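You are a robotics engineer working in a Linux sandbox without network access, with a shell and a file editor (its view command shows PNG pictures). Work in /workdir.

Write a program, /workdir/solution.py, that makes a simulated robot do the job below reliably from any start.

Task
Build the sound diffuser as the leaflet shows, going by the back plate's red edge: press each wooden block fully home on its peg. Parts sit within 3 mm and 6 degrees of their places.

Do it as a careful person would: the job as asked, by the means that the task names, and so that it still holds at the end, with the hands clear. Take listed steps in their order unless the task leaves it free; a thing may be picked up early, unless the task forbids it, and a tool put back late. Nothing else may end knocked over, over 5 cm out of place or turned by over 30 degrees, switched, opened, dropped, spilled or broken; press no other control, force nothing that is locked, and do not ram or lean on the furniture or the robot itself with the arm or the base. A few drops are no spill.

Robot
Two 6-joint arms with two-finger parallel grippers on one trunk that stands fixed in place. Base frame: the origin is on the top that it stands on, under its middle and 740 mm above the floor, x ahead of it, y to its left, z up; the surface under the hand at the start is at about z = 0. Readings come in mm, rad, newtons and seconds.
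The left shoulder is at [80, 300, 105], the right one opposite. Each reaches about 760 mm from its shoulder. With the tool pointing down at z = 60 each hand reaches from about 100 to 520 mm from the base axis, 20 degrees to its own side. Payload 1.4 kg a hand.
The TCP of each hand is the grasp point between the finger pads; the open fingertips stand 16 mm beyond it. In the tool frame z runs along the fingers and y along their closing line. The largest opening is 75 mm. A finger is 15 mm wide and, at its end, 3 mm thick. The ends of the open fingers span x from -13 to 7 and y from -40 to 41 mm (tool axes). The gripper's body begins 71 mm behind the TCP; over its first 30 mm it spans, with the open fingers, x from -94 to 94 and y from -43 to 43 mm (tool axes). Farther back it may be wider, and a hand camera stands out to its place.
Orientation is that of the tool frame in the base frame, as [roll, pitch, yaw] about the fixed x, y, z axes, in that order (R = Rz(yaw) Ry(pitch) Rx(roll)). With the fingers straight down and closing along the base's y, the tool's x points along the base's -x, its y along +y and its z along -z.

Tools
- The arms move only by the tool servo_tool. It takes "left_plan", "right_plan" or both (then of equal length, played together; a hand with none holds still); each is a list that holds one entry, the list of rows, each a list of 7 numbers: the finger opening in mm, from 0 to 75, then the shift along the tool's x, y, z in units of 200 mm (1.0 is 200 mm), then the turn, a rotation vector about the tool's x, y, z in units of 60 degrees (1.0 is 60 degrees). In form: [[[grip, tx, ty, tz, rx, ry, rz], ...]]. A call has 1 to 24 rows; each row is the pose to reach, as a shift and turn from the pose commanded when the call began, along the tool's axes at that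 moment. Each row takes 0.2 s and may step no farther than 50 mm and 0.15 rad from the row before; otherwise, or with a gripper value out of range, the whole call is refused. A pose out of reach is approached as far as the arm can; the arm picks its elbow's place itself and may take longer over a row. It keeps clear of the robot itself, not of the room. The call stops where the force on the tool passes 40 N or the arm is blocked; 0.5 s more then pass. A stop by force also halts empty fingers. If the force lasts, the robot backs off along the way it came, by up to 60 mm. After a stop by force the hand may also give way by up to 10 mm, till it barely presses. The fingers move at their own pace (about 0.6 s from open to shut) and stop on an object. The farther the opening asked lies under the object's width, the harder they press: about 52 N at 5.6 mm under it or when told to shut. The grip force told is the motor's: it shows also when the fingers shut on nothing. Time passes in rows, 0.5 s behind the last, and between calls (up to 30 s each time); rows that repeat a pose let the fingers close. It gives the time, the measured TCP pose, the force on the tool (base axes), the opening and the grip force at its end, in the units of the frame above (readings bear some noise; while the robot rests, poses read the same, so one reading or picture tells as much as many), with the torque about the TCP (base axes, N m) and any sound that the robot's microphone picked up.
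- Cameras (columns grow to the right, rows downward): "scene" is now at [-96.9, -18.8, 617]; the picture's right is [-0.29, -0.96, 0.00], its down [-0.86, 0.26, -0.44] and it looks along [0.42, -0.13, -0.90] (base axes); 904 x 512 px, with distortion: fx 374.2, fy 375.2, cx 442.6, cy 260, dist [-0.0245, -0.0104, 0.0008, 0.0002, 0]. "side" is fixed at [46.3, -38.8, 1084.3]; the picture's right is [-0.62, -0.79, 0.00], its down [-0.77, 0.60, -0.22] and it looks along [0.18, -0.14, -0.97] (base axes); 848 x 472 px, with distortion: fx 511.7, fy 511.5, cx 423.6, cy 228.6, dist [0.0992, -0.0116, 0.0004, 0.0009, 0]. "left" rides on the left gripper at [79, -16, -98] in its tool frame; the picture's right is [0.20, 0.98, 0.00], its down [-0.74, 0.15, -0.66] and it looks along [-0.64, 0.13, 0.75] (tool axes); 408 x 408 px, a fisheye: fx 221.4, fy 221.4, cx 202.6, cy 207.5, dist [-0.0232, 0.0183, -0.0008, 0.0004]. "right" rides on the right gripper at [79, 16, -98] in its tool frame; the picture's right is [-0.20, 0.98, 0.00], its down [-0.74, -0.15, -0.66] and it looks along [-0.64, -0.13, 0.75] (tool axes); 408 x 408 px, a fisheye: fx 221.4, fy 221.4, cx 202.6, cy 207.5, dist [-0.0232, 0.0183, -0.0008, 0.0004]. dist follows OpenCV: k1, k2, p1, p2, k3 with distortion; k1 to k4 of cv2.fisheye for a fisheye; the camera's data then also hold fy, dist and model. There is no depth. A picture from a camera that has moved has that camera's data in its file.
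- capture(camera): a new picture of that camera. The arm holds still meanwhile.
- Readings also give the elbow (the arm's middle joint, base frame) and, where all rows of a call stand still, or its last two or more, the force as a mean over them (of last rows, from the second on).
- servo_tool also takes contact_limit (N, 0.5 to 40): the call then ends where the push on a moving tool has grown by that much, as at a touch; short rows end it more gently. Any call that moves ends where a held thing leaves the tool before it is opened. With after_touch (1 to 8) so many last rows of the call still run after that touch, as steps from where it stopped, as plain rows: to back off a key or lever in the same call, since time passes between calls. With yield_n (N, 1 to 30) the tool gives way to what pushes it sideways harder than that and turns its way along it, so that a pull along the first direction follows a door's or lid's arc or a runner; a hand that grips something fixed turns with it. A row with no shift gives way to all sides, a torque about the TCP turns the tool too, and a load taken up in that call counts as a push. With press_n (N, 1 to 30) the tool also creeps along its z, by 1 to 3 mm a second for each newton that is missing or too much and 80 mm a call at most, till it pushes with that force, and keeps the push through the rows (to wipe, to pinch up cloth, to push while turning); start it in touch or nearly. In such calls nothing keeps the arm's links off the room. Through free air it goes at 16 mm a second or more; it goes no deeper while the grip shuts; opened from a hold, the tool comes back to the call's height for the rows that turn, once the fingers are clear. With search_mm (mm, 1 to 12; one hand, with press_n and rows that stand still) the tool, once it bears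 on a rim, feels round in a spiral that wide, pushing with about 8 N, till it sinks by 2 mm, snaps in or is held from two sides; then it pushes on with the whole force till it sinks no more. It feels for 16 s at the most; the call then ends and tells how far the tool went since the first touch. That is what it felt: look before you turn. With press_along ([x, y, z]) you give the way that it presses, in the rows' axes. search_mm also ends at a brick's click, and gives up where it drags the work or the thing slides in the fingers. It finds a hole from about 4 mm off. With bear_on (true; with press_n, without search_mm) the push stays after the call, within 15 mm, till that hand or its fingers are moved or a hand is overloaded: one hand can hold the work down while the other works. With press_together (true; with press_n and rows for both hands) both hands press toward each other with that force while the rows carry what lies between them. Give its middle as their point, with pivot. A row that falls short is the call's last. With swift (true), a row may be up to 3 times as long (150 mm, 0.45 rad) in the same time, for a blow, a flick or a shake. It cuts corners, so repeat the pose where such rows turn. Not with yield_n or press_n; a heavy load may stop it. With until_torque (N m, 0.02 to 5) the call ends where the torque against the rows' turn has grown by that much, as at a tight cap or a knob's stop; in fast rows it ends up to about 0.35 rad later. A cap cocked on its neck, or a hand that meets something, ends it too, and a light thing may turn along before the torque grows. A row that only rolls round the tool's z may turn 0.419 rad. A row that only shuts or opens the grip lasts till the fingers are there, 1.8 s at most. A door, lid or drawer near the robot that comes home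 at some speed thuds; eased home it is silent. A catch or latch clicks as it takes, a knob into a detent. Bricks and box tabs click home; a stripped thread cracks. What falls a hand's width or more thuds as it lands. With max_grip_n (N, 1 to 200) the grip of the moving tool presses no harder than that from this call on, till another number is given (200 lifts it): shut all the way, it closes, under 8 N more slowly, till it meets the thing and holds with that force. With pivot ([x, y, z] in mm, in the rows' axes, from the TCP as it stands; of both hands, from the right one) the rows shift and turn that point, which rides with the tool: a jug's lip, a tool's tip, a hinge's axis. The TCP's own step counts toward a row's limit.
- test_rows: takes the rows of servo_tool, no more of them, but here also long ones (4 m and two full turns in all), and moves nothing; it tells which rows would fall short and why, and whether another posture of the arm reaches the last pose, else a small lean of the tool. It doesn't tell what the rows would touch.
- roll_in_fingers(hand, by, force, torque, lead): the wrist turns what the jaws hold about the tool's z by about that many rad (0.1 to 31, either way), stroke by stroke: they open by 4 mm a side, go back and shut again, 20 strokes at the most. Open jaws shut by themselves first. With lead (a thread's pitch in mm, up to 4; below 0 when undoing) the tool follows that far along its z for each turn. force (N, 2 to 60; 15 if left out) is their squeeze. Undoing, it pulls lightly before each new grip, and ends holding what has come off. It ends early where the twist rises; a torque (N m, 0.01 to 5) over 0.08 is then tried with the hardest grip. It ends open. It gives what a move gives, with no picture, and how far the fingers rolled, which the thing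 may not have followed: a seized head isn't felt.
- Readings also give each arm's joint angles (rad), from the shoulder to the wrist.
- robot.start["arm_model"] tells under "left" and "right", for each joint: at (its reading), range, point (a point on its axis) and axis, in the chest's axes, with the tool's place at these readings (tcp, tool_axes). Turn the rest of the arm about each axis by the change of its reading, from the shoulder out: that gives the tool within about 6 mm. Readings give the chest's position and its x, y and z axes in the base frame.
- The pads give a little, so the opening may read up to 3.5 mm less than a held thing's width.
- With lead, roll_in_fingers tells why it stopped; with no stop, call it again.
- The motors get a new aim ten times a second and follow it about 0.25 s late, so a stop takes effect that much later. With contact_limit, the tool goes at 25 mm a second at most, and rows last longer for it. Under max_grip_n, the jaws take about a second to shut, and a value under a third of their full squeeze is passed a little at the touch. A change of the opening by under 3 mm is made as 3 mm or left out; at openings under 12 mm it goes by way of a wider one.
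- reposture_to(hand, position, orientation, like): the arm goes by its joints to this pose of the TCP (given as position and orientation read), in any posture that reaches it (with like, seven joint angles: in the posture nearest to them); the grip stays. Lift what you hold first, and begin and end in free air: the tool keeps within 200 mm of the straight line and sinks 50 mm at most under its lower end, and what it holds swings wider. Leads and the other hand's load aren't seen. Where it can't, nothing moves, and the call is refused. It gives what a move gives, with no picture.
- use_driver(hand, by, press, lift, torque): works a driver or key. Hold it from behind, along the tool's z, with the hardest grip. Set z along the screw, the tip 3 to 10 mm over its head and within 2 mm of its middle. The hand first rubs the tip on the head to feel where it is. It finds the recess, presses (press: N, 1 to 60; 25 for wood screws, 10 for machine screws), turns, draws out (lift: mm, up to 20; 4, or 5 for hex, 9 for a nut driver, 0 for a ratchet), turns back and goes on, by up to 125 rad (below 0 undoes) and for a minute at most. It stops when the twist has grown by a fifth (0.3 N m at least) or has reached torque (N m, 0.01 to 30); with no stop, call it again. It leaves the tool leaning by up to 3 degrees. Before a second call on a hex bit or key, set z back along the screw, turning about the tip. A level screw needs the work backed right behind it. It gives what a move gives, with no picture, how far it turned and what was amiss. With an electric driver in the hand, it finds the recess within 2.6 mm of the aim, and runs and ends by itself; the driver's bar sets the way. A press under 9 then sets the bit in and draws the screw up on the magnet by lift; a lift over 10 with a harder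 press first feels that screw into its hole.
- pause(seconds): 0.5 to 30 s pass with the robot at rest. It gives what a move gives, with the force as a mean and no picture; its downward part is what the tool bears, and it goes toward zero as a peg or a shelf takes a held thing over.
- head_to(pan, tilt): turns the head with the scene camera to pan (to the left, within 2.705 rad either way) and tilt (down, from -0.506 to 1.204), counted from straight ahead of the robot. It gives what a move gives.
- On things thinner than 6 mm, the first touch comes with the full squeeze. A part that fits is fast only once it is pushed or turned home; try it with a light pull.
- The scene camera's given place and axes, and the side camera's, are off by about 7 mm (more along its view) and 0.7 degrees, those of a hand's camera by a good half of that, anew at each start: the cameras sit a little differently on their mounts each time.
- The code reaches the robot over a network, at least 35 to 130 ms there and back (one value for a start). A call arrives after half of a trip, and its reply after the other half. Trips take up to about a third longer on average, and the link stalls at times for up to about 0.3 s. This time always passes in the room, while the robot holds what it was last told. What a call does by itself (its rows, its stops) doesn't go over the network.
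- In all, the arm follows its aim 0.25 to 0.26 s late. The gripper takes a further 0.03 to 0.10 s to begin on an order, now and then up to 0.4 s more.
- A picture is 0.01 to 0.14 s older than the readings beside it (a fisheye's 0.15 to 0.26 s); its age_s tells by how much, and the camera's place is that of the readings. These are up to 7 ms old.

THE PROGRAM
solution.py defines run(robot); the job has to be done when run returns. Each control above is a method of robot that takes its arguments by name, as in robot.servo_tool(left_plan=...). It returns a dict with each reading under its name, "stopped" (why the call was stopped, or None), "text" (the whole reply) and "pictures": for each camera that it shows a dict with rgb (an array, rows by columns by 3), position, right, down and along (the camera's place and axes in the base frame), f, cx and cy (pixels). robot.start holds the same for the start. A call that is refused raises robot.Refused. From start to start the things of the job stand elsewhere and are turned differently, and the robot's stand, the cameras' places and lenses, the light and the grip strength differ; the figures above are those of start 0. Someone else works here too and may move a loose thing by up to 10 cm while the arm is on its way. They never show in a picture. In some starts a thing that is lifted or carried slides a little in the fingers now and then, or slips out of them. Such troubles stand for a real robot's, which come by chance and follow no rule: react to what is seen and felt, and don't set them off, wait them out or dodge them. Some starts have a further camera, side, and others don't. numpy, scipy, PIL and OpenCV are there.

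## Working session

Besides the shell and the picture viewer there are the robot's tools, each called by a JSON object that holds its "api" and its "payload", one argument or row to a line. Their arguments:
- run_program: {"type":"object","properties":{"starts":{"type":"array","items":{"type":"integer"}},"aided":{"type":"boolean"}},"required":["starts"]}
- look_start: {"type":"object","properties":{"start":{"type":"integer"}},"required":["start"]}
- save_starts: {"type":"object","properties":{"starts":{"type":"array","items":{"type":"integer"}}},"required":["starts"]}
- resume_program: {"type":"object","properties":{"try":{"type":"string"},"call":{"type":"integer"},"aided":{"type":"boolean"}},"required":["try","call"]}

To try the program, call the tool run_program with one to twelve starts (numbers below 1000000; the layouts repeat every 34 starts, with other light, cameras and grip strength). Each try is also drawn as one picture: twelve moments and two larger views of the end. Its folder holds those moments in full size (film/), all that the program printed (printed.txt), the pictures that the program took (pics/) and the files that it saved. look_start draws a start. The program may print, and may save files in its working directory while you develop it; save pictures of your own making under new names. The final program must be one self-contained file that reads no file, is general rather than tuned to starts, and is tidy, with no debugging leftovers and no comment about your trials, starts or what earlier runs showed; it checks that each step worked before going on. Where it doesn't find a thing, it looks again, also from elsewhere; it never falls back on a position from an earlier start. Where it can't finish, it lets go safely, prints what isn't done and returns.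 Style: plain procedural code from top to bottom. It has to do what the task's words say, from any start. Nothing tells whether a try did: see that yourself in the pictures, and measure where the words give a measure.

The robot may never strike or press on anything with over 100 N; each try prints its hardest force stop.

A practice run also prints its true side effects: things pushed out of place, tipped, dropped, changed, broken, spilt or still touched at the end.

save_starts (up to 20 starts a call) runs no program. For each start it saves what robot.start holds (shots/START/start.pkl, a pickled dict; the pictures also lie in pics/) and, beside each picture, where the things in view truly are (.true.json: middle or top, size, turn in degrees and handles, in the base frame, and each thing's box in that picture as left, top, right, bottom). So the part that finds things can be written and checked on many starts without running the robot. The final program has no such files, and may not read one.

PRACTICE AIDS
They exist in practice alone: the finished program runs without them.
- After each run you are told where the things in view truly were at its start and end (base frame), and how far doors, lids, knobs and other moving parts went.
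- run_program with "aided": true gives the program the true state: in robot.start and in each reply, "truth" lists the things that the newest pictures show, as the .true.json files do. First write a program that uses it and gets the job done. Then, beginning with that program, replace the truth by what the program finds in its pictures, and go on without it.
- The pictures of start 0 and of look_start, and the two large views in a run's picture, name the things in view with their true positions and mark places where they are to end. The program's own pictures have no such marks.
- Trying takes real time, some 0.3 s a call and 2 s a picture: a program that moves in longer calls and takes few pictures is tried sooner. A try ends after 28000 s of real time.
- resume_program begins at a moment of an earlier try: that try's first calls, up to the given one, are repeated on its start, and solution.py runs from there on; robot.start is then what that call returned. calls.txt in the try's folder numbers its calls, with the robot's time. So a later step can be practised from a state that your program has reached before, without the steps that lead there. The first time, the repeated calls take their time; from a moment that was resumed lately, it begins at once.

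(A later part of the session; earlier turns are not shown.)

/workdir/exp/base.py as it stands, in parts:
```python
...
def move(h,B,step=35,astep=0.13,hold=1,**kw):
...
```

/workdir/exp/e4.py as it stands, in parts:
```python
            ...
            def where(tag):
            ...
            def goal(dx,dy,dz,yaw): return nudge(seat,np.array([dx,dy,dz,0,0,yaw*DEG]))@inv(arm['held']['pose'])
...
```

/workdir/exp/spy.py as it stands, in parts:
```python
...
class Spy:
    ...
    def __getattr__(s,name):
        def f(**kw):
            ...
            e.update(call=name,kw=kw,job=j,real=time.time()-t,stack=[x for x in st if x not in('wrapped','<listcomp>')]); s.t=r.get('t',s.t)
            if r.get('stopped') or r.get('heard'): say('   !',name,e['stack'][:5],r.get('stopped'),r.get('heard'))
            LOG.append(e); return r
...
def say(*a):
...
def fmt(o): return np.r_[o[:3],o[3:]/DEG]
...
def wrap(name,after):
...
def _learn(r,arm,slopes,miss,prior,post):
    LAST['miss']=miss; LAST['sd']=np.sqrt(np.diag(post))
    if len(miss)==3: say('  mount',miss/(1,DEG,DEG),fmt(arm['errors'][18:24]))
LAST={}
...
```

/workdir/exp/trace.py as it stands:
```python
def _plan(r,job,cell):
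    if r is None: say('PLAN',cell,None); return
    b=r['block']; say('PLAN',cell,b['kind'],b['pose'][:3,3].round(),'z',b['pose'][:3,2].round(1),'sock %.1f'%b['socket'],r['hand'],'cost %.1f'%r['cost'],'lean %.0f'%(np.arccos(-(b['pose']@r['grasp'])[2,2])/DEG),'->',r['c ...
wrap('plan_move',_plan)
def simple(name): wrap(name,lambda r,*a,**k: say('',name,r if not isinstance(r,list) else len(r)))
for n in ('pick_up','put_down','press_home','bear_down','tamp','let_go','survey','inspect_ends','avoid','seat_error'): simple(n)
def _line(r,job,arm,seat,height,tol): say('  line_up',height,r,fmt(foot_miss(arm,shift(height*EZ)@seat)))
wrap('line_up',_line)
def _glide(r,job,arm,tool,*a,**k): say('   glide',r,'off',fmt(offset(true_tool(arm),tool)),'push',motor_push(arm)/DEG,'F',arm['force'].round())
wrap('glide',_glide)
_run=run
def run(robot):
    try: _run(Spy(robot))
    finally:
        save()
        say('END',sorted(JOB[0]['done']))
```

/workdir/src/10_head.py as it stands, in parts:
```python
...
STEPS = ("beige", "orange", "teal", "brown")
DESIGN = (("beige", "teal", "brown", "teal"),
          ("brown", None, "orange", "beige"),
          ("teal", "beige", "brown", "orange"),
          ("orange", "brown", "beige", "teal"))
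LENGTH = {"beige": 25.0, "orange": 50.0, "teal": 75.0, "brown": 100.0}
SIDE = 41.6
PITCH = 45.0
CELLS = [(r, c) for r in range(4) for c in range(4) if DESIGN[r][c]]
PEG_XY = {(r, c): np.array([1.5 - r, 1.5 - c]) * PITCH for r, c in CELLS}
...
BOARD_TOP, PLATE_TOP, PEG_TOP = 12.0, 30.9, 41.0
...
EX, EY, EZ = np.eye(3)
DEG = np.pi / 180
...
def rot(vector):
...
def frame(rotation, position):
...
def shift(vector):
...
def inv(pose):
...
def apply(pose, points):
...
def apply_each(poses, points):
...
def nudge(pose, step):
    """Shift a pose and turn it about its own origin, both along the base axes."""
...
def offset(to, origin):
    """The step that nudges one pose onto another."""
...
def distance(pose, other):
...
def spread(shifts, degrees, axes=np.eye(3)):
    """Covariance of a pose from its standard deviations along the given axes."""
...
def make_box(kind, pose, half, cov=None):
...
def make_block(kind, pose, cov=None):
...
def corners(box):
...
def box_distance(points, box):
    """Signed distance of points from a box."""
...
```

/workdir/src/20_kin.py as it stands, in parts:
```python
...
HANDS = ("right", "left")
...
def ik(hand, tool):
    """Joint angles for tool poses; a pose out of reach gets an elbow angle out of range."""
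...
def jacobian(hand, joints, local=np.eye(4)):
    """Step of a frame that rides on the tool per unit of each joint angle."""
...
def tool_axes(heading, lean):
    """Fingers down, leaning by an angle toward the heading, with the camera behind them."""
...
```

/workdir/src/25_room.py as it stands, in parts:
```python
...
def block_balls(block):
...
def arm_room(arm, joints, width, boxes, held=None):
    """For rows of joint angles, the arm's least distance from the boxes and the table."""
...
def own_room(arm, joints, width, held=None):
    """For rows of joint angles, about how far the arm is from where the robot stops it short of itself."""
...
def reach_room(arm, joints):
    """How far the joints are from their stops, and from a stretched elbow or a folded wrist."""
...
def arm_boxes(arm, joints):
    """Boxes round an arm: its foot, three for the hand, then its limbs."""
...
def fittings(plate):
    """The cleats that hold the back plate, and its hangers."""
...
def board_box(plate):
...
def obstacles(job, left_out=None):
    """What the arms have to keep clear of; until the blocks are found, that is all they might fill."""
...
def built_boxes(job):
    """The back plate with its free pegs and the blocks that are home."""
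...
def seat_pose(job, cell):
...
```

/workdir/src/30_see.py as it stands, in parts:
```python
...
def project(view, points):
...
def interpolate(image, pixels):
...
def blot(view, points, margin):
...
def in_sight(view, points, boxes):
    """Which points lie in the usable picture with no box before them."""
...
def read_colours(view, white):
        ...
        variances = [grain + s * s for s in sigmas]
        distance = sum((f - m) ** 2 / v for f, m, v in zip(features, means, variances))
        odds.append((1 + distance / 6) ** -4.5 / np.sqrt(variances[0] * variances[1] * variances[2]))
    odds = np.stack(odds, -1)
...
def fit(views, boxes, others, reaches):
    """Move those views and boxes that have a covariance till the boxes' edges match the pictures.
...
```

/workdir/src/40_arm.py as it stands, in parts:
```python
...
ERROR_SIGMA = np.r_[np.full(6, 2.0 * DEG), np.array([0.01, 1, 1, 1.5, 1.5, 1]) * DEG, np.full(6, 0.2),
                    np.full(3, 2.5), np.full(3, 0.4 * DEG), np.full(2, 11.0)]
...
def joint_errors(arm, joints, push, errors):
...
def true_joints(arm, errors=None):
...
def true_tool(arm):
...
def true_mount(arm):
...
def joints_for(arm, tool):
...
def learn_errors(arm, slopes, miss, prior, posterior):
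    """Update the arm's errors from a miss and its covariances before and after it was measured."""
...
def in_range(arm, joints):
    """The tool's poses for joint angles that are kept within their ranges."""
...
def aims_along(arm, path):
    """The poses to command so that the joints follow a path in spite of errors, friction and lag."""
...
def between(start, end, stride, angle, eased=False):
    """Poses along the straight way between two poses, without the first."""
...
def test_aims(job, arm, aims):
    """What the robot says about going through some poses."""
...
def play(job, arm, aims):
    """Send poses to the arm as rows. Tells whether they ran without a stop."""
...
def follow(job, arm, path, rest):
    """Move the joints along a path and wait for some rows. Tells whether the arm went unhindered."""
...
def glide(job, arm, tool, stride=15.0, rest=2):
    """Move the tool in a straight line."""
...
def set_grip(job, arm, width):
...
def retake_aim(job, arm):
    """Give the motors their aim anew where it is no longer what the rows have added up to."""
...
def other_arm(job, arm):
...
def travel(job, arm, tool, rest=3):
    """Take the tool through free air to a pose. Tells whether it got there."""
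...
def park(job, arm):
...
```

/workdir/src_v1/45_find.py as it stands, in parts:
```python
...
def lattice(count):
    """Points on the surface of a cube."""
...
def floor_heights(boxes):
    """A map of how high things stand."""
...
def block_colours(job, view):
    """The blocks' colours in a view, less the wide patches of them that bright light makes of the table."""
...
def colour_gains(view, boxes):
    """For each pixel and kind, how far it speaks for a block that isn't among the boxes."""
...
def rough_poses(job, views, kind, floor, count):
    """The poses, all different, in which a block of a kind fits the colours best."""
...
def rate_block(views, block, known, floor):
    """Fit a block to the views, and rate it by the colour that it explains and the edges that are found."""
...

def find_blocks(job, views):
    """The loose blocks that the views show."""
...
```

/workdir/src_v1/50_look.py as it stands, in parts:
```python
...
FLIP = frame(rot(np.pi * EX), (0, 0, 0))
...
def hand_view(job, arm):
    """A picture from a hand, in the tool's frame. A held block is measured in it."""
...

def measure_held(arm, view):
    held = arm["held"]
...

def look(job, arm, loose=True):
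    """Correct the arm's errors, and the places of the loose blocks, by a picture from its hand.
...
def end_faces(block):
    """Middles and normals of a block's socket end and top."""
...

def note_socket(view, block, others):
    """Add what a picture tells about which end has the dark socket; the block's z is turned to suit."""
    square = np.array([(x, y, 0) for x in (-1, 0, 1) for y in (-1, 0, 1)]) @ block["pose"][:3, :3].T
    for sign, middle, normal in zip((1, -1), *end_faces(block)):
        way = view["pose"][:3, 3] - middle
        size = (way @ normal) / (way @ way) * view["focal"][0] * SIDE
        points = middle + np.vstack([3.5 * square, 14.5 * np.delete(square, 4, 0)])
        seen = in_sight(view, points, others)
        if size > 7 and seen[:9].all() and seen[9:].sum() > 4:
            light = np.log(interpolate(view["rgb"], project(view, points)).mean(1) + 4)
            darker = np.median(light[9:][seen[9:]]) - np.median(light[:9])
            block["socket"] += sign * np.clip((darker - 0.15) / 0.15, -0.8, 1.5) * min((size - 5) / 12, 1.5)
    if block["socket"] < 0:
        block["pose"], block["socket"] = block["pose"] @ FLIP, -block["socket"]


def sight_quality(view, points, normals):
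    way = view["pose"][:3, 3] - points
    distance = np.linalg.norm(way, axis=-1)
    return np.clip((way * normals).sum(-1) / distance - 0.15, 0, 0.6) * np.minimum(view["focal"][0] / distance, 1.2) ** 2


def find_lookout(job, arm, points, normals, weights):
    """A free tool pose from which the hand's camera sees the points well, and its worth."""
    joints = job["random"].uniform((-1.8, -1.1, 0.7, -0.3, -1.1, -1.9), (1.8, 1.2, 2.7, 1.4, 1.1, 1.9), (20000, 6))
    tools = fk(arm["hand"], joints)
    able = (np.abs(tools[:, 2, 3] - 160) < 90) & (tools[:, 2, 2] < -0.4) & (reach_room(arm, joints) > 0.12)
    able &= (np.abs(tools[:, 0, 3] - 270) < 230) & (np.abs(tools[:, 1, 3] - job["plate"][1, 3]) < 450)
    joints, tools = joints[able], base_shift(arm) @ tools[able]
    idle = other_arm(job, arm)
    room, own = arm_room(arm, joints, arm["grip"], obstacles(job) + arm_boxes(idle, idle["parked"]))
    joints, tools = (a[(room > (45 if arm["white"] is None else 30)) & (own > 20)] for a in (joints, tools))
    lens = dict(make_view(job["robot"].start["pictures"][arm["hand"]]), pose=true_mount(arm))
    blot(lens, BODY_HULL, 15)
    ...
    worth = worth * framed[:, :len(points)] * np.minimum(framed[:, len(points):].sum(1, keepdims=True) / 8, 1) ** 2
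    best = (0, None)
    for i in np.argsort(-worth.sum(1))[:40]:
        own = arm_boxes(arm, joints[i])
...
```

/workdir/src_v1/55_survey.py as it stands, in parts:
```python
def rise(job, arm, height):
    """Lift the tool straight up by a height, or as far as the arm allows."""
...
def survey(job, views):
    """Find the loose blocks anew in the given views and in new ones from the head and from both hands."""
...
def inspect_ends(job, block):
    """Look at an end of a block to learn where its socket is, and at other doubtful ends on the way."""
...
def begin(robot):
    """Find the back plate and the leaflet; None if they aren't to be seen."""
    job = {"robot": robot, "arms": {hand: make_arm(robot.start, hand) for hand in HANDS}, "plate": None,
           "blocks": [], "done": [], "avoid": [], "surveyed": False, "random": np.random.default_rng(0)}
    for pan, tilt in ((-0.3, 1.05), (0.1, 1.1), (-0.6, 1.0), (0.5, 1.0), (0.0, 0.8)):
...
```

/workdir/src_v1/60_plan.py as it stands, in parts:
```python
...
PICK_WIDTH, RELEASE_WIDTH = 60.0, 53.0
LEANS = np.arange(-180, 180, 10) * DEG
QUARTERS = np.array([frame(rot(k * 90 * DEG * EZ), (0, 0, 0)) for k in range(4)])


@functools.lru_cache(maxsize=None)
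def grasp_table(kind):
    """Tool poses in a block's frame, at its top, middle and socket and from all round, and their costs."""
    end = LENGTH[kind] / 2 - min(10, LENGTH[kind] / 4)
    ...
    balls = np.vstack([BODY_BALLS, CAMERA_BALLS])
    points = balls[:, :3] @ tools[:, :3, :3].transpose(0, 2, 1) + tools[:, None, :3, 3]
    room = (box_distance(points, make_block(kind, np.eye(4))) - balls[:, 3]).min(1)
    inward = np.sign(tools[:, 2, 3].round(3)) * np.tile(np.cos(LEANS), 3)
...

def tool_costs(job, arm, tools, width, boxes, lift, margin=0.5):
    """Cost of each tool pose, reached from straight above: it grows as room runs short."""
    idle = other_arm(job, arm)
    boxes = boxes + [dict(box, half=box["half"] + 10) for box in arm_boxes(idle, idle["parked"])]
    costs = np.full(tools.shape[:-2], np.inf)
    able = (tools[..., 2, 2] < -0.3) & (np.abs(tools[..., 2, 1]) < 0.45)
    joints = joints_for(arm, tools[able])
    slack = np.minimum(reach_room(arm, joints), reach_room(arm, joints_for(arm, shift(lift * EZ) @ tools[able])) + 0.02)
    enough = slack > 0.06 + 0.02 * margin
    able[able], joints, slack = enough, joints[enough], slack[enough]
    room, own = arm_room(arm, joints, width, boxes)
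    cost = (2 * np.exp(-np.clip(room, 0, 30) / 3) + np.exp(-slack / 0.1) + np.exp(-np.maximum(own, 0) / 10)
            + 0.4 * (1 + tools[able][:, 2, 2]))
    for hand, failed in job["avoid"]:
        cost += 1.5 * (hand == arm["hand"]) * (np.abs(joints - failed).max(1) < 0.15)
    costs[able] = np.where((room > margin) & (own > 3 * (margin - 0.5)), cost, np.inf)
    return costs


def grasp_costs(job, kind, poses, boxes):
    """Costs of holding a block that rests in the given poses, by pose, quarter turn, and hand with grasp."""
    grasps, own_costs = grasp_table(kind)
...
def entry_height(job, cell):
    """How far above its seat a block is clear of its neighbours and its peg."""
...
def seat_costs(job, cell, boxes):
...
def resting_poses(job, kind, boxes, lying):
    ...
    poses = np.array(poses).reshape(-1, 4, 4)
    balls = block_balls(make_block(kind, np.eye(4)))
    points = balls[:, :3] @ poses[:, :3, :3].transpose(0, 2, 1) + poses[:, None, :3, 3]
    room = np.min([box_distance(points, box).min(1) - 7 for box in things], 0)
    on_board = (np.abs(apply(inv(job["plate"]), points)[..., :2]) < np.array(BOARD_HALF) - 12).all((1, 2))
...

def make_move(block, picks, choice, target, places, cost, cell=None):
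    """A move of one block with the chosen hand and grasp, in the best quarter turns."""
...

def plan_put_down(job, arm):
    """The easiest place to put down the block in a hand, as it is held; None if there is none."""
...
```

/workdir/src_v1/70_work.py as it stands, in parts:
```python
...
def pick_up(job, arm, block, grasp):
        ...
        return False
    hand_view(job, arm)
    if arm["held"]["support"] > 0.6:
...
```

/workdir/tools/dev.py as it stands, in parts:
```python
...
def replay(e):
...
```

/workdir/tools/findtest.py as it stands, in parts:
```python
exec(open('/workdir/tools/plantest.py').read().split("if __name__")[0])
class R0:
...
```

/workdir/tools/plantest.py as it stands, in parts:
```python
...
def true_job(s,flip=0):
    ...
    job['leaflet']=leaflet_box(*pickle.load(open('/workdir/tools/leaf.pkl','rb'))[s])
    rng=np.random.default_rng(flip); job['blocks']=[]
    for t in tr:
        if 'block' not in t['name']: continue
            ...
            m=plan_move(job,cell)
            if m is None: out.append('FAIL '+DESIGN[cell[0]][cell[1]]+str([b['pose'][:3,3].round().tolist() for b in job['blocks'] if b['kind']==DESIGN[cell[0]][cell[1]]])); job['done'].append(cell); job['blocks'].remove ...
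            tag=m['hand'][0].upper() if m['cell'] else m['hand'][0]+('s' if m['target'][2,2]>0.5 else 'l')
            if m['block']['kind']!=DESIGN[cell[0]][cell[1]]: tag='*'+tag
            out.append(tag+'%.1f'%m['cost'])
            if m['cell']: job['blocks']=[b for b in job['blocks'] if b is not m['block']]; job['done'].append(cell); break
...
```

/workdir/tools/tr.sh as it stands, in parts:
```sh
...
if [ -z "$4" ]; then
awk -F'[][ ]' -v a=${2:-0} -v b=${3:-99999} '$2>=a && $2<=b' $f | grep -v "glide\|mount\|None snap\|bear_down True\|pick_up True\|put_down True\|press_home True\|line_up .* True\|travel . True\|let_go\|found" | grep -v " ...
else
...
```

```bash
cd /workdir && cat > tools/ed.py <<'E'
def edit(p,*pairs):
    s=open(p).read()
    for a,b in pairs:
        assert s.count(a)==1,(p,a,s.count(a))
        s=s.replace(a,b)
    open(p,'w').write(s)
def cut(p,a,b,new):
    s=open(p).read(); i=s.index(a); j=s.index(b,i) if b else len(s)
    open(p,'w').write(s[:i]+new+s[j:])
E
python3 - <<'E'
import sys; sys.path.insert(0,'tools')
from ed import *
edit('src/30_see.py',("        distance = sum((f - m)","        misfit = sum((f - m)"),("(1 + distance / 6)","(1 + misfit / 6)"))
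edit('src/50_look.py',('''    distance = np.linalg.norm(way, axis=-1)
    return np.clip((way * normals).sum(-1) / distance - 0.15, 0, 0.6) * np.minimum(view["focal"][0] / distance, 1.2) ** 2''',
'''    far = np.linalg.norm(way, axis=-1)
    return np.clip((way * normals).sum(-1) / far - 0.15, 0, 0.6) * np.minimum(view["focal"][0] / far, 1.2) ** 2'''))

# ---- find
cut('src/45_find.py','def find_blocks',None,'''def search_views(job, views):
    """Copies of the views that are fixed in place and ready for seeking blocks."""
    views = [dict(view, cov=None, usable=view["usable"].copy(), colours=block_colours(job, view)) for view in views]
    for view in views:
        blot(view, corners(dict(job["leaflet"], half=job["leaflet"]["half"] * (0.01, 1, 0.6))), 0)
    return views


def rated_blocks(job, views, kind, known, floor, guesses):
    """Rated blocks of a kind beside the known boxes: first in the guessed poses, then as the colours suggest."""
    for view in views:
        view["gains"] = colour_gains(view, known)
    blocks = [make_block(kind, pose) for pose in guesses + rough_poses(job, views, kind, floor, 5)]
    for block in blocks:
        block.update(rating=rate_block(views, block, known, floor), socket=0, inspected=0)
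    return blocks


def find_blocks(job, views):
    """The loose blocks that the views show."""
    views, known = search_views(job, views), built_boxes(job) + fittings(job["plate"])
    floor = floor_heights(known + [board_box(job["plate"])])
    missing = [DESIGN[r][c] for r, c in CELLS if (r, c) not in job["done"]]
    blocks = []
    for least in (0.6, 0.15):
        for kind in ("teal", "orange", "brown", "beige"):
            while kind in missing:
                tries = [b for b in rated_blocks(job, views, kind, known + blocks, floor, []) if b["rating"] > least]
                if not tries:
                    break
                blocks.append(max(tries, key=lambda b: b["rating"]))
                missing.remove(kind)
                floor = np.maximum(floor, floor_heights(blocks[-1:]))
    return blocks


def find_again(job, view, block):
    """Seek a block afresh in a close view, and move it where it fits clearly better. Tells whether it is seen."""
    known = built_boxes(job) + fittings(job["plate"]) + [b for b in job["blocks"] if b is not block]
    floor = floor_heights(known + [board_box(job["plate"])])
    old, *tries = rated_blocks(job, search_views(job, [view]), block["kind"], known, floor, [block["pose"]])
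    in_place = block["support"] > 0.5 or block["shown"] < 6
    best = max([old] + [b for b in tries if distance(b["pose"], block["pose"]) < (25 if in_place else 160)],
               key=lambda b: b["rating"])
    alike = distance(best["pose"], block["pose"]) < 3 and abs(best["pose"][:3, 2] @ block["pose"][:3, 2]) > 0.99
    if not alike and best["rating"] > max(0.4, 1.15 * old["rating"] * in_place):
        block.update(best)
        note_socket(view, block, known)
        return True
    return in_place
''')

# ---- look
cut('src/50_look.py','def measure_held','def look','''def squared(pose):
    """The pose in the tool's frame that a block takes between the pads: centred and flat."""
    axis = np.abs(pose[1, :3]).argmax()
    turn = np.cross(pose[:3, axis] * np.sign(pose[1, axis]), EY)
    return nudge(pose, np.r_[-pose[1, 3] * EY, turn])


def measure_held(arm, view):
    """Fit the held block to a picture from its hand; it may have slid or turned between the pads."""
    start, tries = squared(arm["held"]["pose"]), []
    for x, z, turn in [(0, 0, 0)] + [(x, z, t) for t in (0, 12, -12) for x, z in ((0, 7), (7, 0), (-7, 0), (0, -7))]:
        pose = nudge(start, np.array([x, 0, z, 0, turn * DEG, 0]))
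        tries.append(dict(arm["held"], pose=pose, cov=spread((4, 2.5, 4), (0.5, 5, 0.5))))
        fit([view], tries[-1:], [], (6, 4, 2.5, 1.5))
        if tries[0]["support"] > 0.65:
            break
    arm["held"] = max(tries, key=lambda b: b["support"] * b["shown"] ** 0.5 * (1.1 if b is tries[0] else 1))
    if arm["held"]["support"] > 0.4:
        note_socket(view, arm["held"], [])
    else:
        arm["held"]["pose"] = start


''')
cut('src/50_look.py','def note_socket','def sight_quality','''def note_socket(view, block, others):
    """Add what a picture tells about which end has the dark socket; the block's z is turned to suit.

    An end is cut into three by three patches, so that a shadow across it cancels out.
    """
    x, y = np.meshgrid(*[(-14, -13, -12, -4, 0, 4, 12, 13, 14)] * 2)
    square = np.c_[x.ravel(), y.ravel(), 0 * x.ravel()] @ block["pose"][:3, :3].T
    for sign, middle, normal in zip((1, -1), *end_faces(block)):
        way = view["pose"][:3, 3] - middle
        size = (way @ normal) / (way @ way) * view["focal"][0] * SIDE
        if size < 7:
            continue
        light = np.log(interpolate(view["rgb"], project(view, middle + square)).mean(1) + 4)
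        light = np.where(in_sight(view, middle + square, others), light, np.nan).reshape(3, 3, 3, 3).mean((1, 3))
        darker = light[::2, 1:2] + light[1:2, ::2] - light[::2, ::2] - light[1, 1]
        if np.isfinite(darker).any():
            block["socket"] += sign * np.clip((np.nanmedian(darker) - 0.17) / 0.12, -0.8, 1.5) * min((size - 5) / 12, 1.5)
    if block["socket"] < 0:
        block["pose"], block["socket"] = block["pose"] @ FLIP, -block["socket"]


def blocks_in_place(job, view, tool, wanted=None):
    """Tells whether a view shows the wanted block and those near a pose, if need be in new places."""
    doubtful = [b for b in job["blocks"]
                if b is wanted or (distance(b["pose"], tool) < 170 and b["shown"] > 10 and b["support"] < 0.35)]
    return all([find_again(job, view, block) for block in doubtful])


''')
edit('src/50_look.py',
('''    room, own = arm_room(arm, joints, arm["grip"], obstacles(job) + arm_boxes(idle, idle["parked"]))
    joints, tools = (a[(room > (45 if arm["white"] is None else 30)) & (own > 20)] for a in (joints, tools))
''','''    room = arm_room(arm, joints, arm["grip"], obstacles(job) + arm_boxes(idle, idle["parked"]))
    free = (room > (45 if arm["white"] is None else 30)) & (own_room(arm, joints, arm["grip"]) > 20)
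    joints, tools = joints[free], tools[free]
'''),
("    best = (0, None)\n","    best = (0, None)\n"))
edit('src/55_survey.py',('"avoid": [], "surveyed": False,','"unsure": [], "avoid": [], "snaps": 0, "surveyed": False,\n          '))

# ---- plan
cut('src/60_plan.py','def tool_costs','def grasp_costs','''def tool_costs(job, arm, tools, width, boxes, lift, margin=0.5):
    """Cost of each tool pose, reached from straight above: it grows as room runs short."""
    idle = other_arm(job, arm)
    boxes = boxes + [dict(box, half=box["half"] + 10) for box in arm_boxes(idle, idle["parked"])]
    costs = np.full(tools.shape[:-2], np.inf)
    able = (tools[..., 2, 2] < -0.3) & (np.abs(tools[..., 2, 1]) < 0.45)
    joints = joints_for(arm, tools[able])
    slack = np.minimum(reach_room(arm, joints), reach_room(arm, joints_for(arm, shift(lift * EZ) @ tools[able])) + 0.02)
    enough = slack > 0.06 + 0.02 * margin
    able[able], joints, slack = enough, joints[enough], slack[enough]
    room, own = arm_room(arm, joints, width, boxes), own_room(arm, joints, width)
    cost = (2 * np.exp(-np.clip(room, 0, 30) / 3) + np.exp(-slack / 0.1) + 0.4 * (1 + tools[able][:, 2, 2])
            + 1.5 * np.exp(-np.maximum(own, 0) / 8) + 0.4 * np.maximum(-own, 0))
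    for hand, failed, reach, penalty in job["avoid"]:
        if hand == arm["hand"]:
            cost[np.abs(joints - failed).max(1) < reach] += penalty
    costs[able] = np.where((room > margin) & (own > 2 * margin - 11), cost, np.inf)
    return costs


''')
edit('src/60_plan.py',
("QUARTERS = np.array([frame(rot(k * 90 * DEG * EZ), (0, 0, 0)) for k in range(4)])\n",
"""QUARTERS = np.array([frame(rot(k * 90 * DEG * EZ), (0, 0, 0)) for k in range(4)])
# A block that is hard to get at may be gripped higher and askew; the pads then square it.
SKEWS = np.array([(0, 0, z, x * DEG, y * DEG, yaw * DEG) for z in (0, 7) for yaw in (0, 8, -8, 16, -16, 24, -24)
                  for x, y in ((0, 0), (10, 0), (-10, 0), (0, 10), (0, -10))])
SKEW_COSTS = np.abs(SKEWS) @ (0, 0, 0.12, 6, 6, 5)
"""),
("    points = balls[:, :3] @ tools[:, :3, :3].transpose(0, 2, 1) + tools[:, None, :3, 3]\n    room = (box_distance(points, make_block","    room = (box_distance(apply_each(tools, balls[:, :3]), make_block"),
("""    balls = block_balls(make_block(kind, np.eye(4)))
    points = balls[:, :3] @ poses[:, :3, :3].transpose(0, 2, 1) + poses[:, None, :3, 3]
""","""    points = apply_each(poses, block_balls(make_block(kind, np.eye(4)))[:, :3])
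"""))
cut('src/60_plan.py','def make_move','def plan_put_down','''def pick_costs(job, block, boxes, askew):
    """Costs of taking a block, by skew with quarter turn, and hand with grasp."""
    poses = np.array([nudge(block["pose"], skew) for skew in (SKEWS if askew else SKEWS[:1])])
    costs = grasp_costs(job, block["kind"], poses, boxes) + SKEW_COSTS[:len(poses), None, None]
    return costs.reshape(4 * len(poses), -1)


def make_move(block, picks, choice, target, places, cost, cell=None):
    """A move of one block with the chosen hand and grasp, in the best quarter turns."""
    grasps = grasp_table(block["kind"])[0]
    skew, turn = divmod(picks[:, choice].argmin(), 4)
    return {"block": block, "hand": HANDS[choice // len(grasps)], "skew": SKEWS[skew], "cell": cell, "cost": cost,
            "grasp": QUARTERS[turn] @ grasps[choice % len(grasps)],
            "target": target @ QUARTERS[places[:, choice].argmin()] @ inv(QUARTERS[turn])}


def cheapest(moves):
    return min(moves + [{"cost": np.inf}], key=lambda move: move["cost"])


def plan_block(job, block, cell, stops, askew):
    """First move of the cheapest way of a block to a cell, putting it down at most so often on the way."""
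    kind, boxes = block["kind"], obstacles(job, block)
    picks, seats = pick_costs(job, block, boxes, askew), seat_costs(job, cell, boxes)
    pick, to_go = picks.min(0), seats.min(0)
    if stops and np.isfinite(pick).any():
        poses = resting_poses(job, kind, boxes, stops > 2)
        if len(poses):
            rests = grasp_costs(job, kind, poses, boxes)
            rest = rests.min(1)
            for _ in range(stops):
                by_way_of = rest + 0.8 + (rest + to_go).min(1)[:, None]
                to_go = np.minimum(seats.min(0), by_way_of.min(0))
    choice = (pick + to_go).argmin()
    cost = pick[choice] + to_go[choice]
    if to_go[choice] < seats[:, choice].min():
        spot = by_way_of[:, choice].argmin()
        return make_move(block, picks, choice, poses[spot], rests[spot], cost)
    return make_move(block, picks, choice, seat_pose(job, cell), seats, cost, cell)


def plan_aside(job, block, place):
    """The cheapest move of a block away from a place."""
    boxes = obstacles(job, block)
    poses = resting_poses(job, block["kind"], boxes, True)
    poses = poses[distance(poses, place) > 130]
    if not len(poses):
        return cheapest([])
    picks, rests = pick_costs(job, block, boxes, True), grasp_costs(job, block["kind"], poses, boxes)
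    totals = picks.min(0) + rests.min(1) + 0.7 * (poses[:, 2, 2] < 0.5)[:, None]
    spot, choice = np.unravel_index(totals.argmin(), totals.shape)
    return make_move(block, picks, choice, poses[spot], rests[spot], totals.min())


def plan_move(job, cell):
    """The next move toward filling a cell; its cost is infinite if there is none."""
    kind, seat = DESIGN[cell[0]][cell[1]], seat_pose(job, cell)
    shaft = make_box("zone", seat, (SIDE / 2 + 3, SIDE / 2 + 3, 200))
    in_the_way = [b for b in job["blocks"] if box_distance(apply(b["pose"], lattice(5) * b["half"]), shaft).min() < 0]
    wanted = [b for b in in_the_way or job["blocks"] if b["kind"] == kind]
    if len(in_the_way) > 1 or not wanted:
        return cheapest([plan_aside(job, block, seat) for block in in_the_way])
    best = cheapest([])
    for stops, askew, enough in ((0, False, 1.6), (2, False, 3.5), (3, True, 5.0)):
        best = cheapest([best] + [plan_block(job, block, cell, stops, askew) for block in wanted])
        if best["cost"] < enough:
            return best
    for block in wanted:
        for other in job["blocks"]:
            place = min(block["pose"], seat, key=lambda pose: distance(pose, other["pose"]))
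            if other is not block and distance(place, other["pose"]) < 150:
                rest = dict(job, blocks=[b for b in job["blocks"] if b is not other])
                later = plan_block(rest, block, cell, 3, True)["cost"] + 0.8
                if later < best["cost"]:
                    aside = plan_aside(job, other, place)
                    best = cheapest([best, dict(aside, cost=aside["cost"] + later)])
    return best


''')
edit('tools/plantest.py',("if m is None:","if not np.isfinite(m['cost']):"),("            out.append(tag+","            if m['skew'].any(): tag+='<%s>'%','.join('%d'%x for x in np.round(m['skew'][2:]/(1,DEG,DEG,DEG)))\n            out.append(tag+"),
("    rng=np.random.default_rng(flip); job['blocks']=[]\n","    rng=np.random.default_rng(flip*100+s); job['blocks']=[]\n    if flip>1:\n        for a in job['arms'].values(): a['errors'][:6]=rng.normal(0,2*DEG,6)\n"))
E
export OMP_NUM_THREADS=1; (timeout 570 python3 tools/plantest.py 1 > /tmp/p1.txt &  timeout 570 python3 tools/plantest.py 2 > /tmp/p2.txt; wait); cat > tools/plansum.py <<'E'
import sys,re
for f in sys.argv[1:]:
    n=0
    for l in open(f):
        w=re.sub(r'FAIL (\w+)\[(.*?\])\]',lambda m:'FAIL:'+m.group(1)+m.group(2).replace(' ','').replace('.0',''),l).split(); n+=int(w[2])
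        bad=[x for x in w[4:] if 'FAIL' in x or '<' in x or '*' in x or (x!='--' and float(re.search(r'[\d.]+$',x).group())>3.6)]
        if bad: print(w[0],w[2],w[3],*bad)
    print(f,n,'moves')
E
python3 tools/plansum.py /tmp/p1.txt /tmp/p2.txt
```

```text
0 21 4s ls<0,0,0,8>2.5
3 22 5s rs<7,-10,0,-16>5.8
6 20 2s ls<0,0,0,-8>2.2
7 25 7s rs<0,0,0,8>2.5
11 26 8s rs<0,0,0,-16>4.0 *rl5.7 rs<7,0,0,0>3.9
15 22 5s rl<0,0,0,-16>4.8 R<0,0,10,0>2.6
21 21 4s rs<0,0,-10,0>2.8
34 21 4s ls<0,0,0,8>2.5
/tmp/p1.txt 723 moves
0 21 4s ls<0,0,0,8>2.5
3 21 5s R<7,-10,0,-16>4.8
5 19 3s rs<0,0,0,-8>2.3
8 22 4s ls<0,0,10,8>4.0
11 28 10s rs<0,0,0,-16>4.1 *rl7.8 *rs5.9 *rs5.5 rl<0,0,0,-16>5.9
15 24 5s rl<0,0,0,-8>4.3 ll<0,0,0,-8>3.8
21 22 5s rs<0,0,-10,0>3.0
25 22 3s ls<0,0,0,-8>2.9
26 20 3s R<0,0,0,-16>3.1
34 20 3s ls<0,0,0,8>2.5
/tmp/p2.txt 728 moves
```

```bash
cd /workdir && python3 - <<'E'
import sys; sys.path.insert(0,'tools')
from ed import *
edit('src/60_plan.py',("((0, False, 1.6), (2, False, 3.5), (3, True, 5.0))","((0, False, 1.6), (2, False, 2.8), (3, False, 3.8), (3, True, 5.5))"),
("SKEW_COSTS = np.abs(SKEWS) @ (0, 0, 0.12, 6, 6, 5)","SKEW_COSTS = np.abs(SKEWS) @ (0, 0, 0.1, 6, 6, 4) + 0.6 * SKEWS.any(1)"))
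open('src/70_work.py','w').write('''# ---------------------------------------------------------------- taking blocks and putting them down

def hover_height(job, arm, tool, least):
    """How far above a pose the hand is clear of the things around it."""
    heights = np.arange(least, least + 121, 10.0)
    joints = joints_for(arm, np.array([shift(h * EZ) @ tool for h in heights]))
    width = arm["grip"] if arm["held"] is None else SIDE
    worth = (np.minimum(arm_room(arm, joints, width, obstacles(job), arm["held"]), 40)
             + 2 * np.minimum(own_room(arm, joints, width, arm["held"]) - 8, 0) - 0.12 * heights)
    return heights[np.where(reach_room(arm, joints) > 0.06, worth, -1e3 - heights).argmax()]


def avoid(job, arm, tool, refused=False):
    """Keep later plans off a pose that went badly, or that the robot won't take. Returns False."""
    job["avoid"].append((arm["hand"], joints_for(arm, tool), 0.15, 1.0))
    if refused:
        job["avoid"].append((arm["hand"], joints_for(arm, tool), 0.05, np.inf))
    return False


def within_reach(job, arm, tool):
    """Ask the robot whether the arm can take a pose at all."""
    joints = joints_for(arm, tool)
    aim = in_range(arm, joints - joint_errors(arm, joints, np.zeros(6), arm["errors"]))
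    return "no clear posture" not in test_aims(job, arm, [aim]) or avoid(job, arm, tool, True)


def come_over(job, arm, tool, least):
    """Travel to a place above a pose, and make sure that the arm can go down from there."""
    if not travel(job, arm, shift(hover_height(job, arm, tool, least) * EZ) @ tool):
        return avoid(job, arm, tool)
    retake_aim(job, arm)
    path = joints_for(arm, np.array(between(true_tool(arm), tool, 15, 0.2)))
    return "fall short" not in test_aims(job, arm, aims_along(arm, path)) or avoid(job, arm, tool, True)


def go_up(job, arm):
    return rise(job, arm, hover_height(job, arm, true_tool(arm), 40))


def has_room(job, arm, tool, width, left_out=None):
    return np.isfinite(tool_costs(job, arm, tool[None], width, obstacles(job, left_out), 20, -2.0))[0]


def holds(arm):
    return abs(arm["width"] - SIDE) < 3.5


def as_held(arm, target):
    """The tool's pose that brings the held block to a target."""
    return target @ inv(arm["held"]["pose"])


def learn_mount(arm):
    """Correct the camera's mount by the held block, which the pads have centred."""
    miss, slopes = -arm["held"]["pose"][1:2, 3], np.zeros((1, len(ERROR_SIGMA)))
    slopes[0, 18:24] = np.r_[EY, np.cross(arm["held"]["pose"][:3, 3] - true_mount(arm)[:3, 3], EY)]
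    prior = slopes @ arm["cov"] @ slopes.T + 1.2 ** 2
    if miss[0] ** 2 < 9 * prior[0, 0]:
        learn_errors(arm, slopes, miss, prior, np.zeros((1, 1)))


def grasp_pose(move, height=0):
    """Where the tool takes the block of a move, or a height above that in the plane of the pads."""
    tool = nudge(move["block"]["pose"], move["skew"]) @ move["grasp"]
    return shift(height * (EZ - tool[2, 1] * tool[:3, 1])) @ tool


def pick_up(job, arm, move):
    """Try to take a block. Returns False after a setback; the hand also stays empty where a new plan is needed."""
    block, planned = move["block"], grasp_pose(move)
    arm["grip"] = PICK_WIDTH
    if not (within_reach(job, arm, planned) and within_reach(job, arm, move["target"] @ move["grasp"])
            and come_over(job, arm, planned, 40)):
        return True
    for height in (28, 0):
        view = look(job, arm)
        if view is None or not blocks_in_place(job, view, planned, block):
            job["doubted"] = [view] if view else []
            return view is None and avoid(job, arm, planned)
        change = offset(grasp_pose(move), planned)
        if (np.linalg.norm(change[:3]) > 12 or np.linalg.norm(change[3:]) > 12 * DEG
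                or not has_room(job, arm, grasp_pose(move), PICK_WIDTH, block)):
            return go_up(job, arm)
        if not glide(job, arm, grasp_pose(move, height), 10):
            return avoid(job, arm, planned)
    tool = grasp_pose(move)
    for _ in range(2):
        if distance(true_tool(arm), tool) > 2.8:
            glide(job, arm, tool)
    if distance(true_tool(arm), tool) < 6:
        set_grip(job, arm, 0)
    if not holds(arm):
        return avoid(job, arm, planned)
    held = inv(move["grasp"])
    held[[0, 2], 3] = (inv(true_tool(arm)) @ block["pose"])[[0, 2], 3]
    arm["held"] = dict(block, pose=held)
    job["blocks"] = [b for b in job["blocks"] if b is not block]
    if not go_up(job, arm) or not holds(arm):
        return False
    hand_view(job, arm)
    if arm["held"]["support"] > 0.6:
        learn_mount(arm)
    return arm["held"]["support"] > 0.4


def put_down(job, arm, target):
    """Set the held block down on the board."""
    if not has_room(job, arm, as_held(arm, target), PICK_WIDTH) or not come_over(job, arm, as_held(arm, target), 30):
        return False
    for height, stride in ((10, 12), (-1, 4)):
        view = look(job, arm)
        if view:
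            blocks_in_place(job, view, target)
        if not holds(arm) or not has_room(job, arm, as_held(arm, target), PICK_WIDTH):
            return avoid(job, arm, as_held(arm, target))
        if not glide(job, arm, shift(height * EZ) @ as_held(arm, target), stride):
            return False
    for _ in range(2):
        if (true_tool(arm) - as_held(arm, target))[2, 3] > 1.5:
            glide(job, arm, shift(-2 * EZ) @ as_held(arm, target))
    if (true_tool(arm) - as_held(arm, target))[2, 3] > 7 or not holds(arm):
        return avoid(job, arm, as_held(arm, target))
    pose = target.copy()
    pose[:2, 3] = (true_tool(arm) @ arm["held"]["pose"])[:2, 3]
    job["blocks"].append(dict(arm["held"], pose=pose, cov=spread((3, 3, 0.5), (0.5, 0.5, 4))))
    arm["held"] = None
    set_grip(job, arm, PICK_WIDTH)
    return go_up(job, arm)


def let_go(job, arm):
    """Free a hand after a setback; a block that it still holds is put down where there is room."""
    for _ in range(4):
        if arm["held"] is not None and holds(arm):
            go_up(job, arm)
            hand_view(job, arm)
            target = plan_put_down(job, arm)
            if target is not None:
                put_down(job, arm, target)
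    if arm["held"] is not None and holds(arm):
        drop = corners(dict(arm["held"], pose=true_tool(arm) @ arm["held"]["pose"]))[:, 2].min() - BOARD_TOP
        glide(job, arm, shift(-drop * EZ) @ true_tool(arm), 5)
    arm["held"] = None
    set_grip(job, arm, PICK_WIDTH)
    go_up(job, arm)


# ---------------------------------------------------------------- pressing blocks home

JOINT_STIFFNESS = np.array([80.0, 80.0, 80.0, 10.0, 10.0, 10.0]) * 1000
# With a block in the hand the push stays under the robot's stop, whose backing off would lift the plate.
HELD_FORCES, TAMP_FORCES = (30, 35), (30, 37, 52)


def foot_of(arm):
    return arm["held"]["pose"] @ shift(-arm["held"]["half"][2] * EZ)


def foot_miss(arm, seat):
    """The step from where the held block's foot is to where it is to go."""
    return offset(seat @ shift(-arm["held"]["half"][2] * EZ), true_tool(arm) @ foot_of(arm))


def line_up(job, arm, goal, tolerance):
    """Bring the held block to a pose, and steer it till the camera sees it there."""
    if not glide(job, arm, as_held(arm, goal), 8):
        return False
    for _ in range(6):
        if not holds(arm) or look(job, arm, False) is None or arm["held"]["support"] < 0.4:
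            return False
        miss = foot_miss(arm, goal)
        tilt = np.linalg.norm(miss[3:5])
        if miss[2] < -7.5:
            return False
        if np.linalg.norm(miss[:2]) < tolerance and abs(miss[5]) < 1.4 * tolerance * DEG and tilt < 2 * DEG:
            return True
        joints = true_joints(arm)
        weights = np.array([1, 1, 0.1, 30, 30, 60])
        reluctance = np.diag([40, 400, 400, 25, 25, 8] if tilt < 1.7 * DEG and miss[2] < 3 else np.zeros(6))
        slopes = np.vstack([weights[:, None] * jacobian(arm["hand"], joints, foot_of(arm)), reluctance])
        if not follow(job, arm, [joints + np.linalg.lstsq(slopes, np.r_[weights * miss, np.zeros(6)], rcond=None)[0]], 2):
            return False
    return True


def rims(job, cell):
    """The heights over a seat that its block has to pass, each with a shift away from what stands that high."""
    shifts = {}
    for r, c in job["done"]:
        away = PEG_XY[cell] - PEG_XY[r, c]
        if np.abs(away).max() < 1.5 * PITCH:
            height = LENGTH[DESIGN[r][c]]
            shifts[height] = shifts.get(height, 0) + away / PITCH * (0.3 if away.all() else 1)
    return [(height, job["plate"][:3, :2] @ np.clip(1.5 * shifts[height], -1.5, 1.5))
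            for height in sorted(shifts, reverse=True)]


def lower_past(job, arm, place, rim, tolerance):
    """Lower the held block past an edge that stands so high over a place. Tells whether it went by."""
    for _ in range(4):
        if not holds(arm) or not has_room(job, arm, as_held(arm, place), RELEASE_WIDTH):
            return False
        if (line_up(job, arm, shift((rim + 5) * EZ) @ place, tolerance)
                and glide(job, arm, as_held(arm, shift((rim - 10) * EZ) @ place), 3)
                and -foot_miss(arm, place)[2] < rim - 4):
            return True
        rise(job, arm, 10)
    return False


def press_with(job, arm, point, force):
    """Move the motors' aims so that a point of the tool bears straight down with a force."""
    per_newton = jacobian(arm["hand"], ik(arm["hand"], arm["read"]), point)[2] / JOINT_STIFFNESS
    more = (force - arm["force"][2]) * np.array([0.3, 0.65, 1, 1, 1])
    aims = in_range(arm, ik(arm["hand"], arm["aim"]) - more[:, None] * per_newton)
    return (more[-1] < 0 or "fall short" not in test_aims(job, arm, aims)) and play(job, arm, aims)


def bear_down(job, arm, point, forces, snaps):
    """Press harder and harder till more than so many snaps have been heard; then ease off."""
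    for force in forces:
        if not press_with(job, arm, point, force) or job["snaps"] > snaps:
            break
    if not arm["aim_lost"]:
        press_with(job, arm, point, 5)
    return job["snaps"] > snaps


def seat_error(job, view, cell):
    """How many mm a block is from its seat in a view; 0 where the view can't tell."""
    seat = seat_pose(job, cell)
    block = make_block(DESIGN[cell[0]][cell[1]], seat, spread((3, 3, 5), 3))
    rest = dict(job, done=[c for c in job["done"] if c != cell])
    fit([dict(view, cov=None)], [block], built_boxes(rest) + job["blocks"], (5, 3, 1.5))
    if block["shown"] < 8:
        return 0
    return distance(block["pose"], seat) if block["support"] > 0.35 else np.inf


def tamp(job, arm, cell):
    """Press a block that is on its peg home with the shut fingertips. Tells whether it snapped."""
    snaps, tip = job["snaps"], shift((3, 0, 16))
    top = seat_pose(job, cell)[:3, 3] + LENGTH[DESIGN[cell[0]][cell[1]]] / 2 * EZ
    tools = np.array([frame(tool_axes(heading * DEG, lean * DEG), top) @ inv(tip)
                      for heading in range(0, 360, 15) for lean in (10, 25)])
    set_grip(job, arm, 0)
    for _ in range(3):
        costs = tool_costs(job, arm, shift(8 * EZ) @ tools, 0, obstacles(job), 30)
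        tool = tools[costs.argmin()]
        if (np.isfinite(costs.min()) and come_over(job, arm, tool, 35) and look(job, arm)
                and glide(job, arm, shift(14 * EZ) @ tool) and look(job, arm) and glide(job, arm, tool, 3)):
            bear_down(job, arm, tip, TAMP_FORCES, snaps)
            go_up(job, arm)
        if job["snaps"] > snaps:
            break
        avoid(job, arm, tool)
    set_grip(job, arm, PICK_WIDTH)
    return job["snaps"] > snaps


def press_home(job, arm, cell, seat):
    """Lower the held block between its neighbours onto its peg, press it home and let go."""
    snaps = job["snaps"]
    if not (has_room(job, arm, as_held(arm, seat), RELEASE_WIDTH)
            and come_over(job, arm, as_held(arm, seat), entry_height(job, cell) + 17)):
        return False
    look(job, arm, False)
    if not (all(lower_past(job, arm, shift(away) @ seat, rim, 1.8) for rim, away in rims(job, cell))
            and lower_past(job, arm, seat, PEG_TOP - PLATE_TOP, 1.2)):
        return avoid(job, arm, as_held(arm, seat))
    snapped = bear_down(job, arm, foot_of(arm), HELD_FORCES, snaps)
    arm["held"] = None
    job["done"].append(cell)
    set_grip(job, arm, RELEASE_WIDTH)
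    retake_aim(job, arm)
    glide(job, arm, shift(hover_height(job, arm, true_tool(arm), 40) * EZ) @ true_tool(arm), 12)
    if snapped:
        return True
    view = look(job, arm)
    if view and seat_error(job, view, cell) > 8:
        job["done"].remove(cell)
        return False
    if not tamp(job, arm, cell):
        job["unsure"].append(cell)
    return True


# ---------------------------------------------------------------- the job

def carry_out(job, move):
    """Make one move. Tells whether the blocks are still where they are thought to be."""
    arm, block = job["arms"][move["hand"]], move["block"]
    if block["socket"] < 1 and block["pose"][2, 2] < 0.7 and block["inspected"] < 2:
        inspect_ends(job, block)
        return True
    went_well = park(job, other_arm(job, arm)) and pick_up(job, arm, move)
    if went_well and arm["held"] is not None:
        if move["cell"]:
            went_well = press_home(job, arm, move["cell"], move["target"])
        else:
            went_well = put_down(job, arm, move["target"])
    if not went_well:
        let_go(job, arm)
    return went_well


def fill_cell(job, cell):
    """Make moves till a cell has its block, finding the blocks anew after each setback."""
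    setbacks = 0
    for _ in range(60):
        move = plan_move(job, cell)
        job["doubted"] = []
        if move["cost"] == np.inf:
            job["avoid"] = []
        if move["cost"] == np.inf or not carry_out(job, move):
            setbacks += 1
            survey(job, job["doubted"])
        if cell in job["done"] or setbacks > 8:
            break
    return cell in job["done"]


def run(robot):
    job = begin(robot)
    if job is None:
        print("Not done: the back plate wasn't found.")
        return
    survey(job, [])
    for cell in [(r, c) for kind in STEPS for r, c in CELLS if DESIGN[r][c] == kind]:
        if not fill_cell(job, cell):
            print("Not done: no block in (row, column)", [cell for cell in CELLS if cell not in job["done"]])
            break
    for arm in job["arms"].values():
        park(job, arm)
    if job["unsure"]:
        print("Pressed, but not heard to snap home: (row, column)", job["unsure"])
''')
edit('exp/trace.py',("    if r is None: say('PLAN',cell,None); return","    if r['cost']==np.inf: say('PLAN',cell,None); return"),
("r['hand'],'cost %.1f'%r['cost'],","r['hand'],'cost %.1f'%r['cost'],'SKEW %s'%fmt(r['skew'])[2:] if r['skew'].any() else '',"),
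("def _line(r,job,arm,seat,height,tol): say('  line_up',height,r,fmt(foot_miss(arm,shift(height*EZ)@seat)))","def _line(r,job,arm,goal,tol): say('  line_up','%.0f'%(goal[2,3]-arm['held']['half'][2]-PLATE_TOP),r,fmt(foot_miss(arm,goal)))"),
("'avoid','seat_error'","'avoid','seat_error','lower_past'"),
("wrap('line_up',_line)","""wrap('line_up',_line)
_again=find_again
def find_again(job,view,b):
    p=b['pose']; r=_again(job,view,b)
    if not r or b['pose'] is not p: say(' again',b['kind'],r,p[:3,3].round(),p[:3,2].round(1),'->',b['pose'][:3,3].round(),b['pose'][:3,2].round(1),'rating %.2f sup %.2f'%(b['rating'],b['support']))
    return r
def _rise(r,job,arm,h):
    if h==10: say('  RETRY')
wrap('rise',_rise)
def _room(r,*a,**k):
    if not r: say('  no room')
wrap('has_room',_room)
def _press(r,job,arm,point,force): say('   press',force,r,'F',arm['force'].round())
wrap('press_with',_press)"""))
edit('exp/spy.py',("if len(miss)==3: say('  mount',miss/(1,DEG,DEG),","if len(miss)==1: say('  mount',miss,"),
("if r.get('stopped') or r.get('heard'): say('   !',name,e['stack'][:5],r.get('stopped'),r.get('heard'))","""odd=[l for l in r.get('text','').split('\\n') if 'leant' in l or 'out of reach' in l]
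            if r.get('stopped') or r.get('heard') or odd: say('   !',name,e['stack'][1:5],r.get('stopped'),r.get('heard'),*odd)"""))
edit('tools/tr.sh',('|bear_down True','|press .* True\\|lower_past True\\|bear_down True'))
E
tools/build.sh spy trace; cat > tools/againtest.py <<'E'
import sys; sys.path.insert(0,'tools')
from dev import *
np.set_printoptions(precision=1)
n=0; T=0
for run in sys.argv[1:]:
    L=getlog(run)
    for i,e in enumerate(L):
        if e['call']=='capture' and e['stack'][:3]==['hand_view','look','pick_up']:
            job,arm=replay(e); v=look(job,arm)
            if v is None: print(run,i,'look failed'); continue
            tool=true_tool(arm); b=min(job['blocks'],key=lambda b:np.linalg.norm(b['pose'][:2,3]-tool[:2,3]))
            before=[(x['pose'],x['support']) for x in job['blocks']]; t=time.time(); ok=blocks_in_place(job,v,b['pose'],b); T+=time.time()-t; n+=1
            for x,(p,s) in zip(job['blocks'],before):
                if x['pose'] is not p or (not ok and (x is b or x['support']<0.35 and x['shown']>10)):
                    t=near_truth(e,x['kind'],x['pose'][:2,3]); print(run,i,ok,'T' if x is b else ' ',x['kind'],p[:3,3],p[:3,2],'%.2f'%s,'->',x['pose'][:3,3],x['pose'][:3,2],'%.2f r%.2f'%(x['support'],x['rating']),t and (t['centre'],t['yaw'],t['tilt']))
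print(n,T/n)
E
export OMP_NUM_THREADS=1; (python3 tools/againtest.py 011_start0 012_start1 012_start11 012_start22 > /tmp/a1.txt 2>&1 & python3 tools/againtest.py 012_start25 012_start3 012_start5 >/tmp/a2.txt 2>&1; wait); cat /tmp/a1.txt /tmp/a2.txt | sed -E 's/ +/ /g' | cut -c1-190
```

```text
1932 solution.py
011_start0 140 True T orange [ 379.7 -440.6 37.5] [-0. 0. 1.] 0.00 -> [ 412.9 -400.4 37.5] [0. 0. 1.] 0.92 r0.70 ([396.0, -398.0, 37.0], -55.0, 0)
012_start11 246 True T beige [ 206.3 -229.4 32.8] [ 0.5 -0.9 -0. ] 0.50 -> [ 215.1 -224. 32.7] [ 0.5 -0.9 -0. ] 0.94 r0.68 ([204.0, -222.0, 33.0], -174.0, 90)
012_start11 248 True T beige [ 206.3 -229.4 32.8] [ 0.5 -0.9 -0. ] 0.32 -> [ 216.5 -222.2 33.2] [ 0.5 -0.9 0. ] 0.67 r0.48 ([206.0, -222.0, 35.0], 31.0, 90)
165 0.11036724177273836
012_start3 246 False T orange [195.9 85.5 37.1] [-0. 0. 1.] 0.03 -> [195.9 85.5 37.1] [-0. 0. 1.] 0.03 r0.76 ([220.0, 72.0, 37.0], -87.0, 0)
012_start3 360 False T teal [271.1 79.7 49.2] [-0. -0. 1.] 0.43 -> [271.1 79.7 49.2] [-0. -0. 1.] 0.43 r1.30 ([268.0, 82.0, 50.0], -79.0, 0)
012_start5 368 True T teal [279.6 135.3 33.2] [-1. 0.3 0. ] 0.00 -> [252.7 89.7 32.8] [-1. 0.2 -0. ] 0.99 r0.94 ([253.0, 94.0, 33.0], -171.0, 90)
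012_start5 773 False T brown [ 355.9 -339.1 32.5] [ 1. -0.1 0. ] 0.41 -> [ 355.9 -339.1 32.5] [ 1. -0.1 0. ] 0.41 r1.85 ([364.0, -331.0, 33.0], -99.0, 90)
126 0.11077250942351326
```

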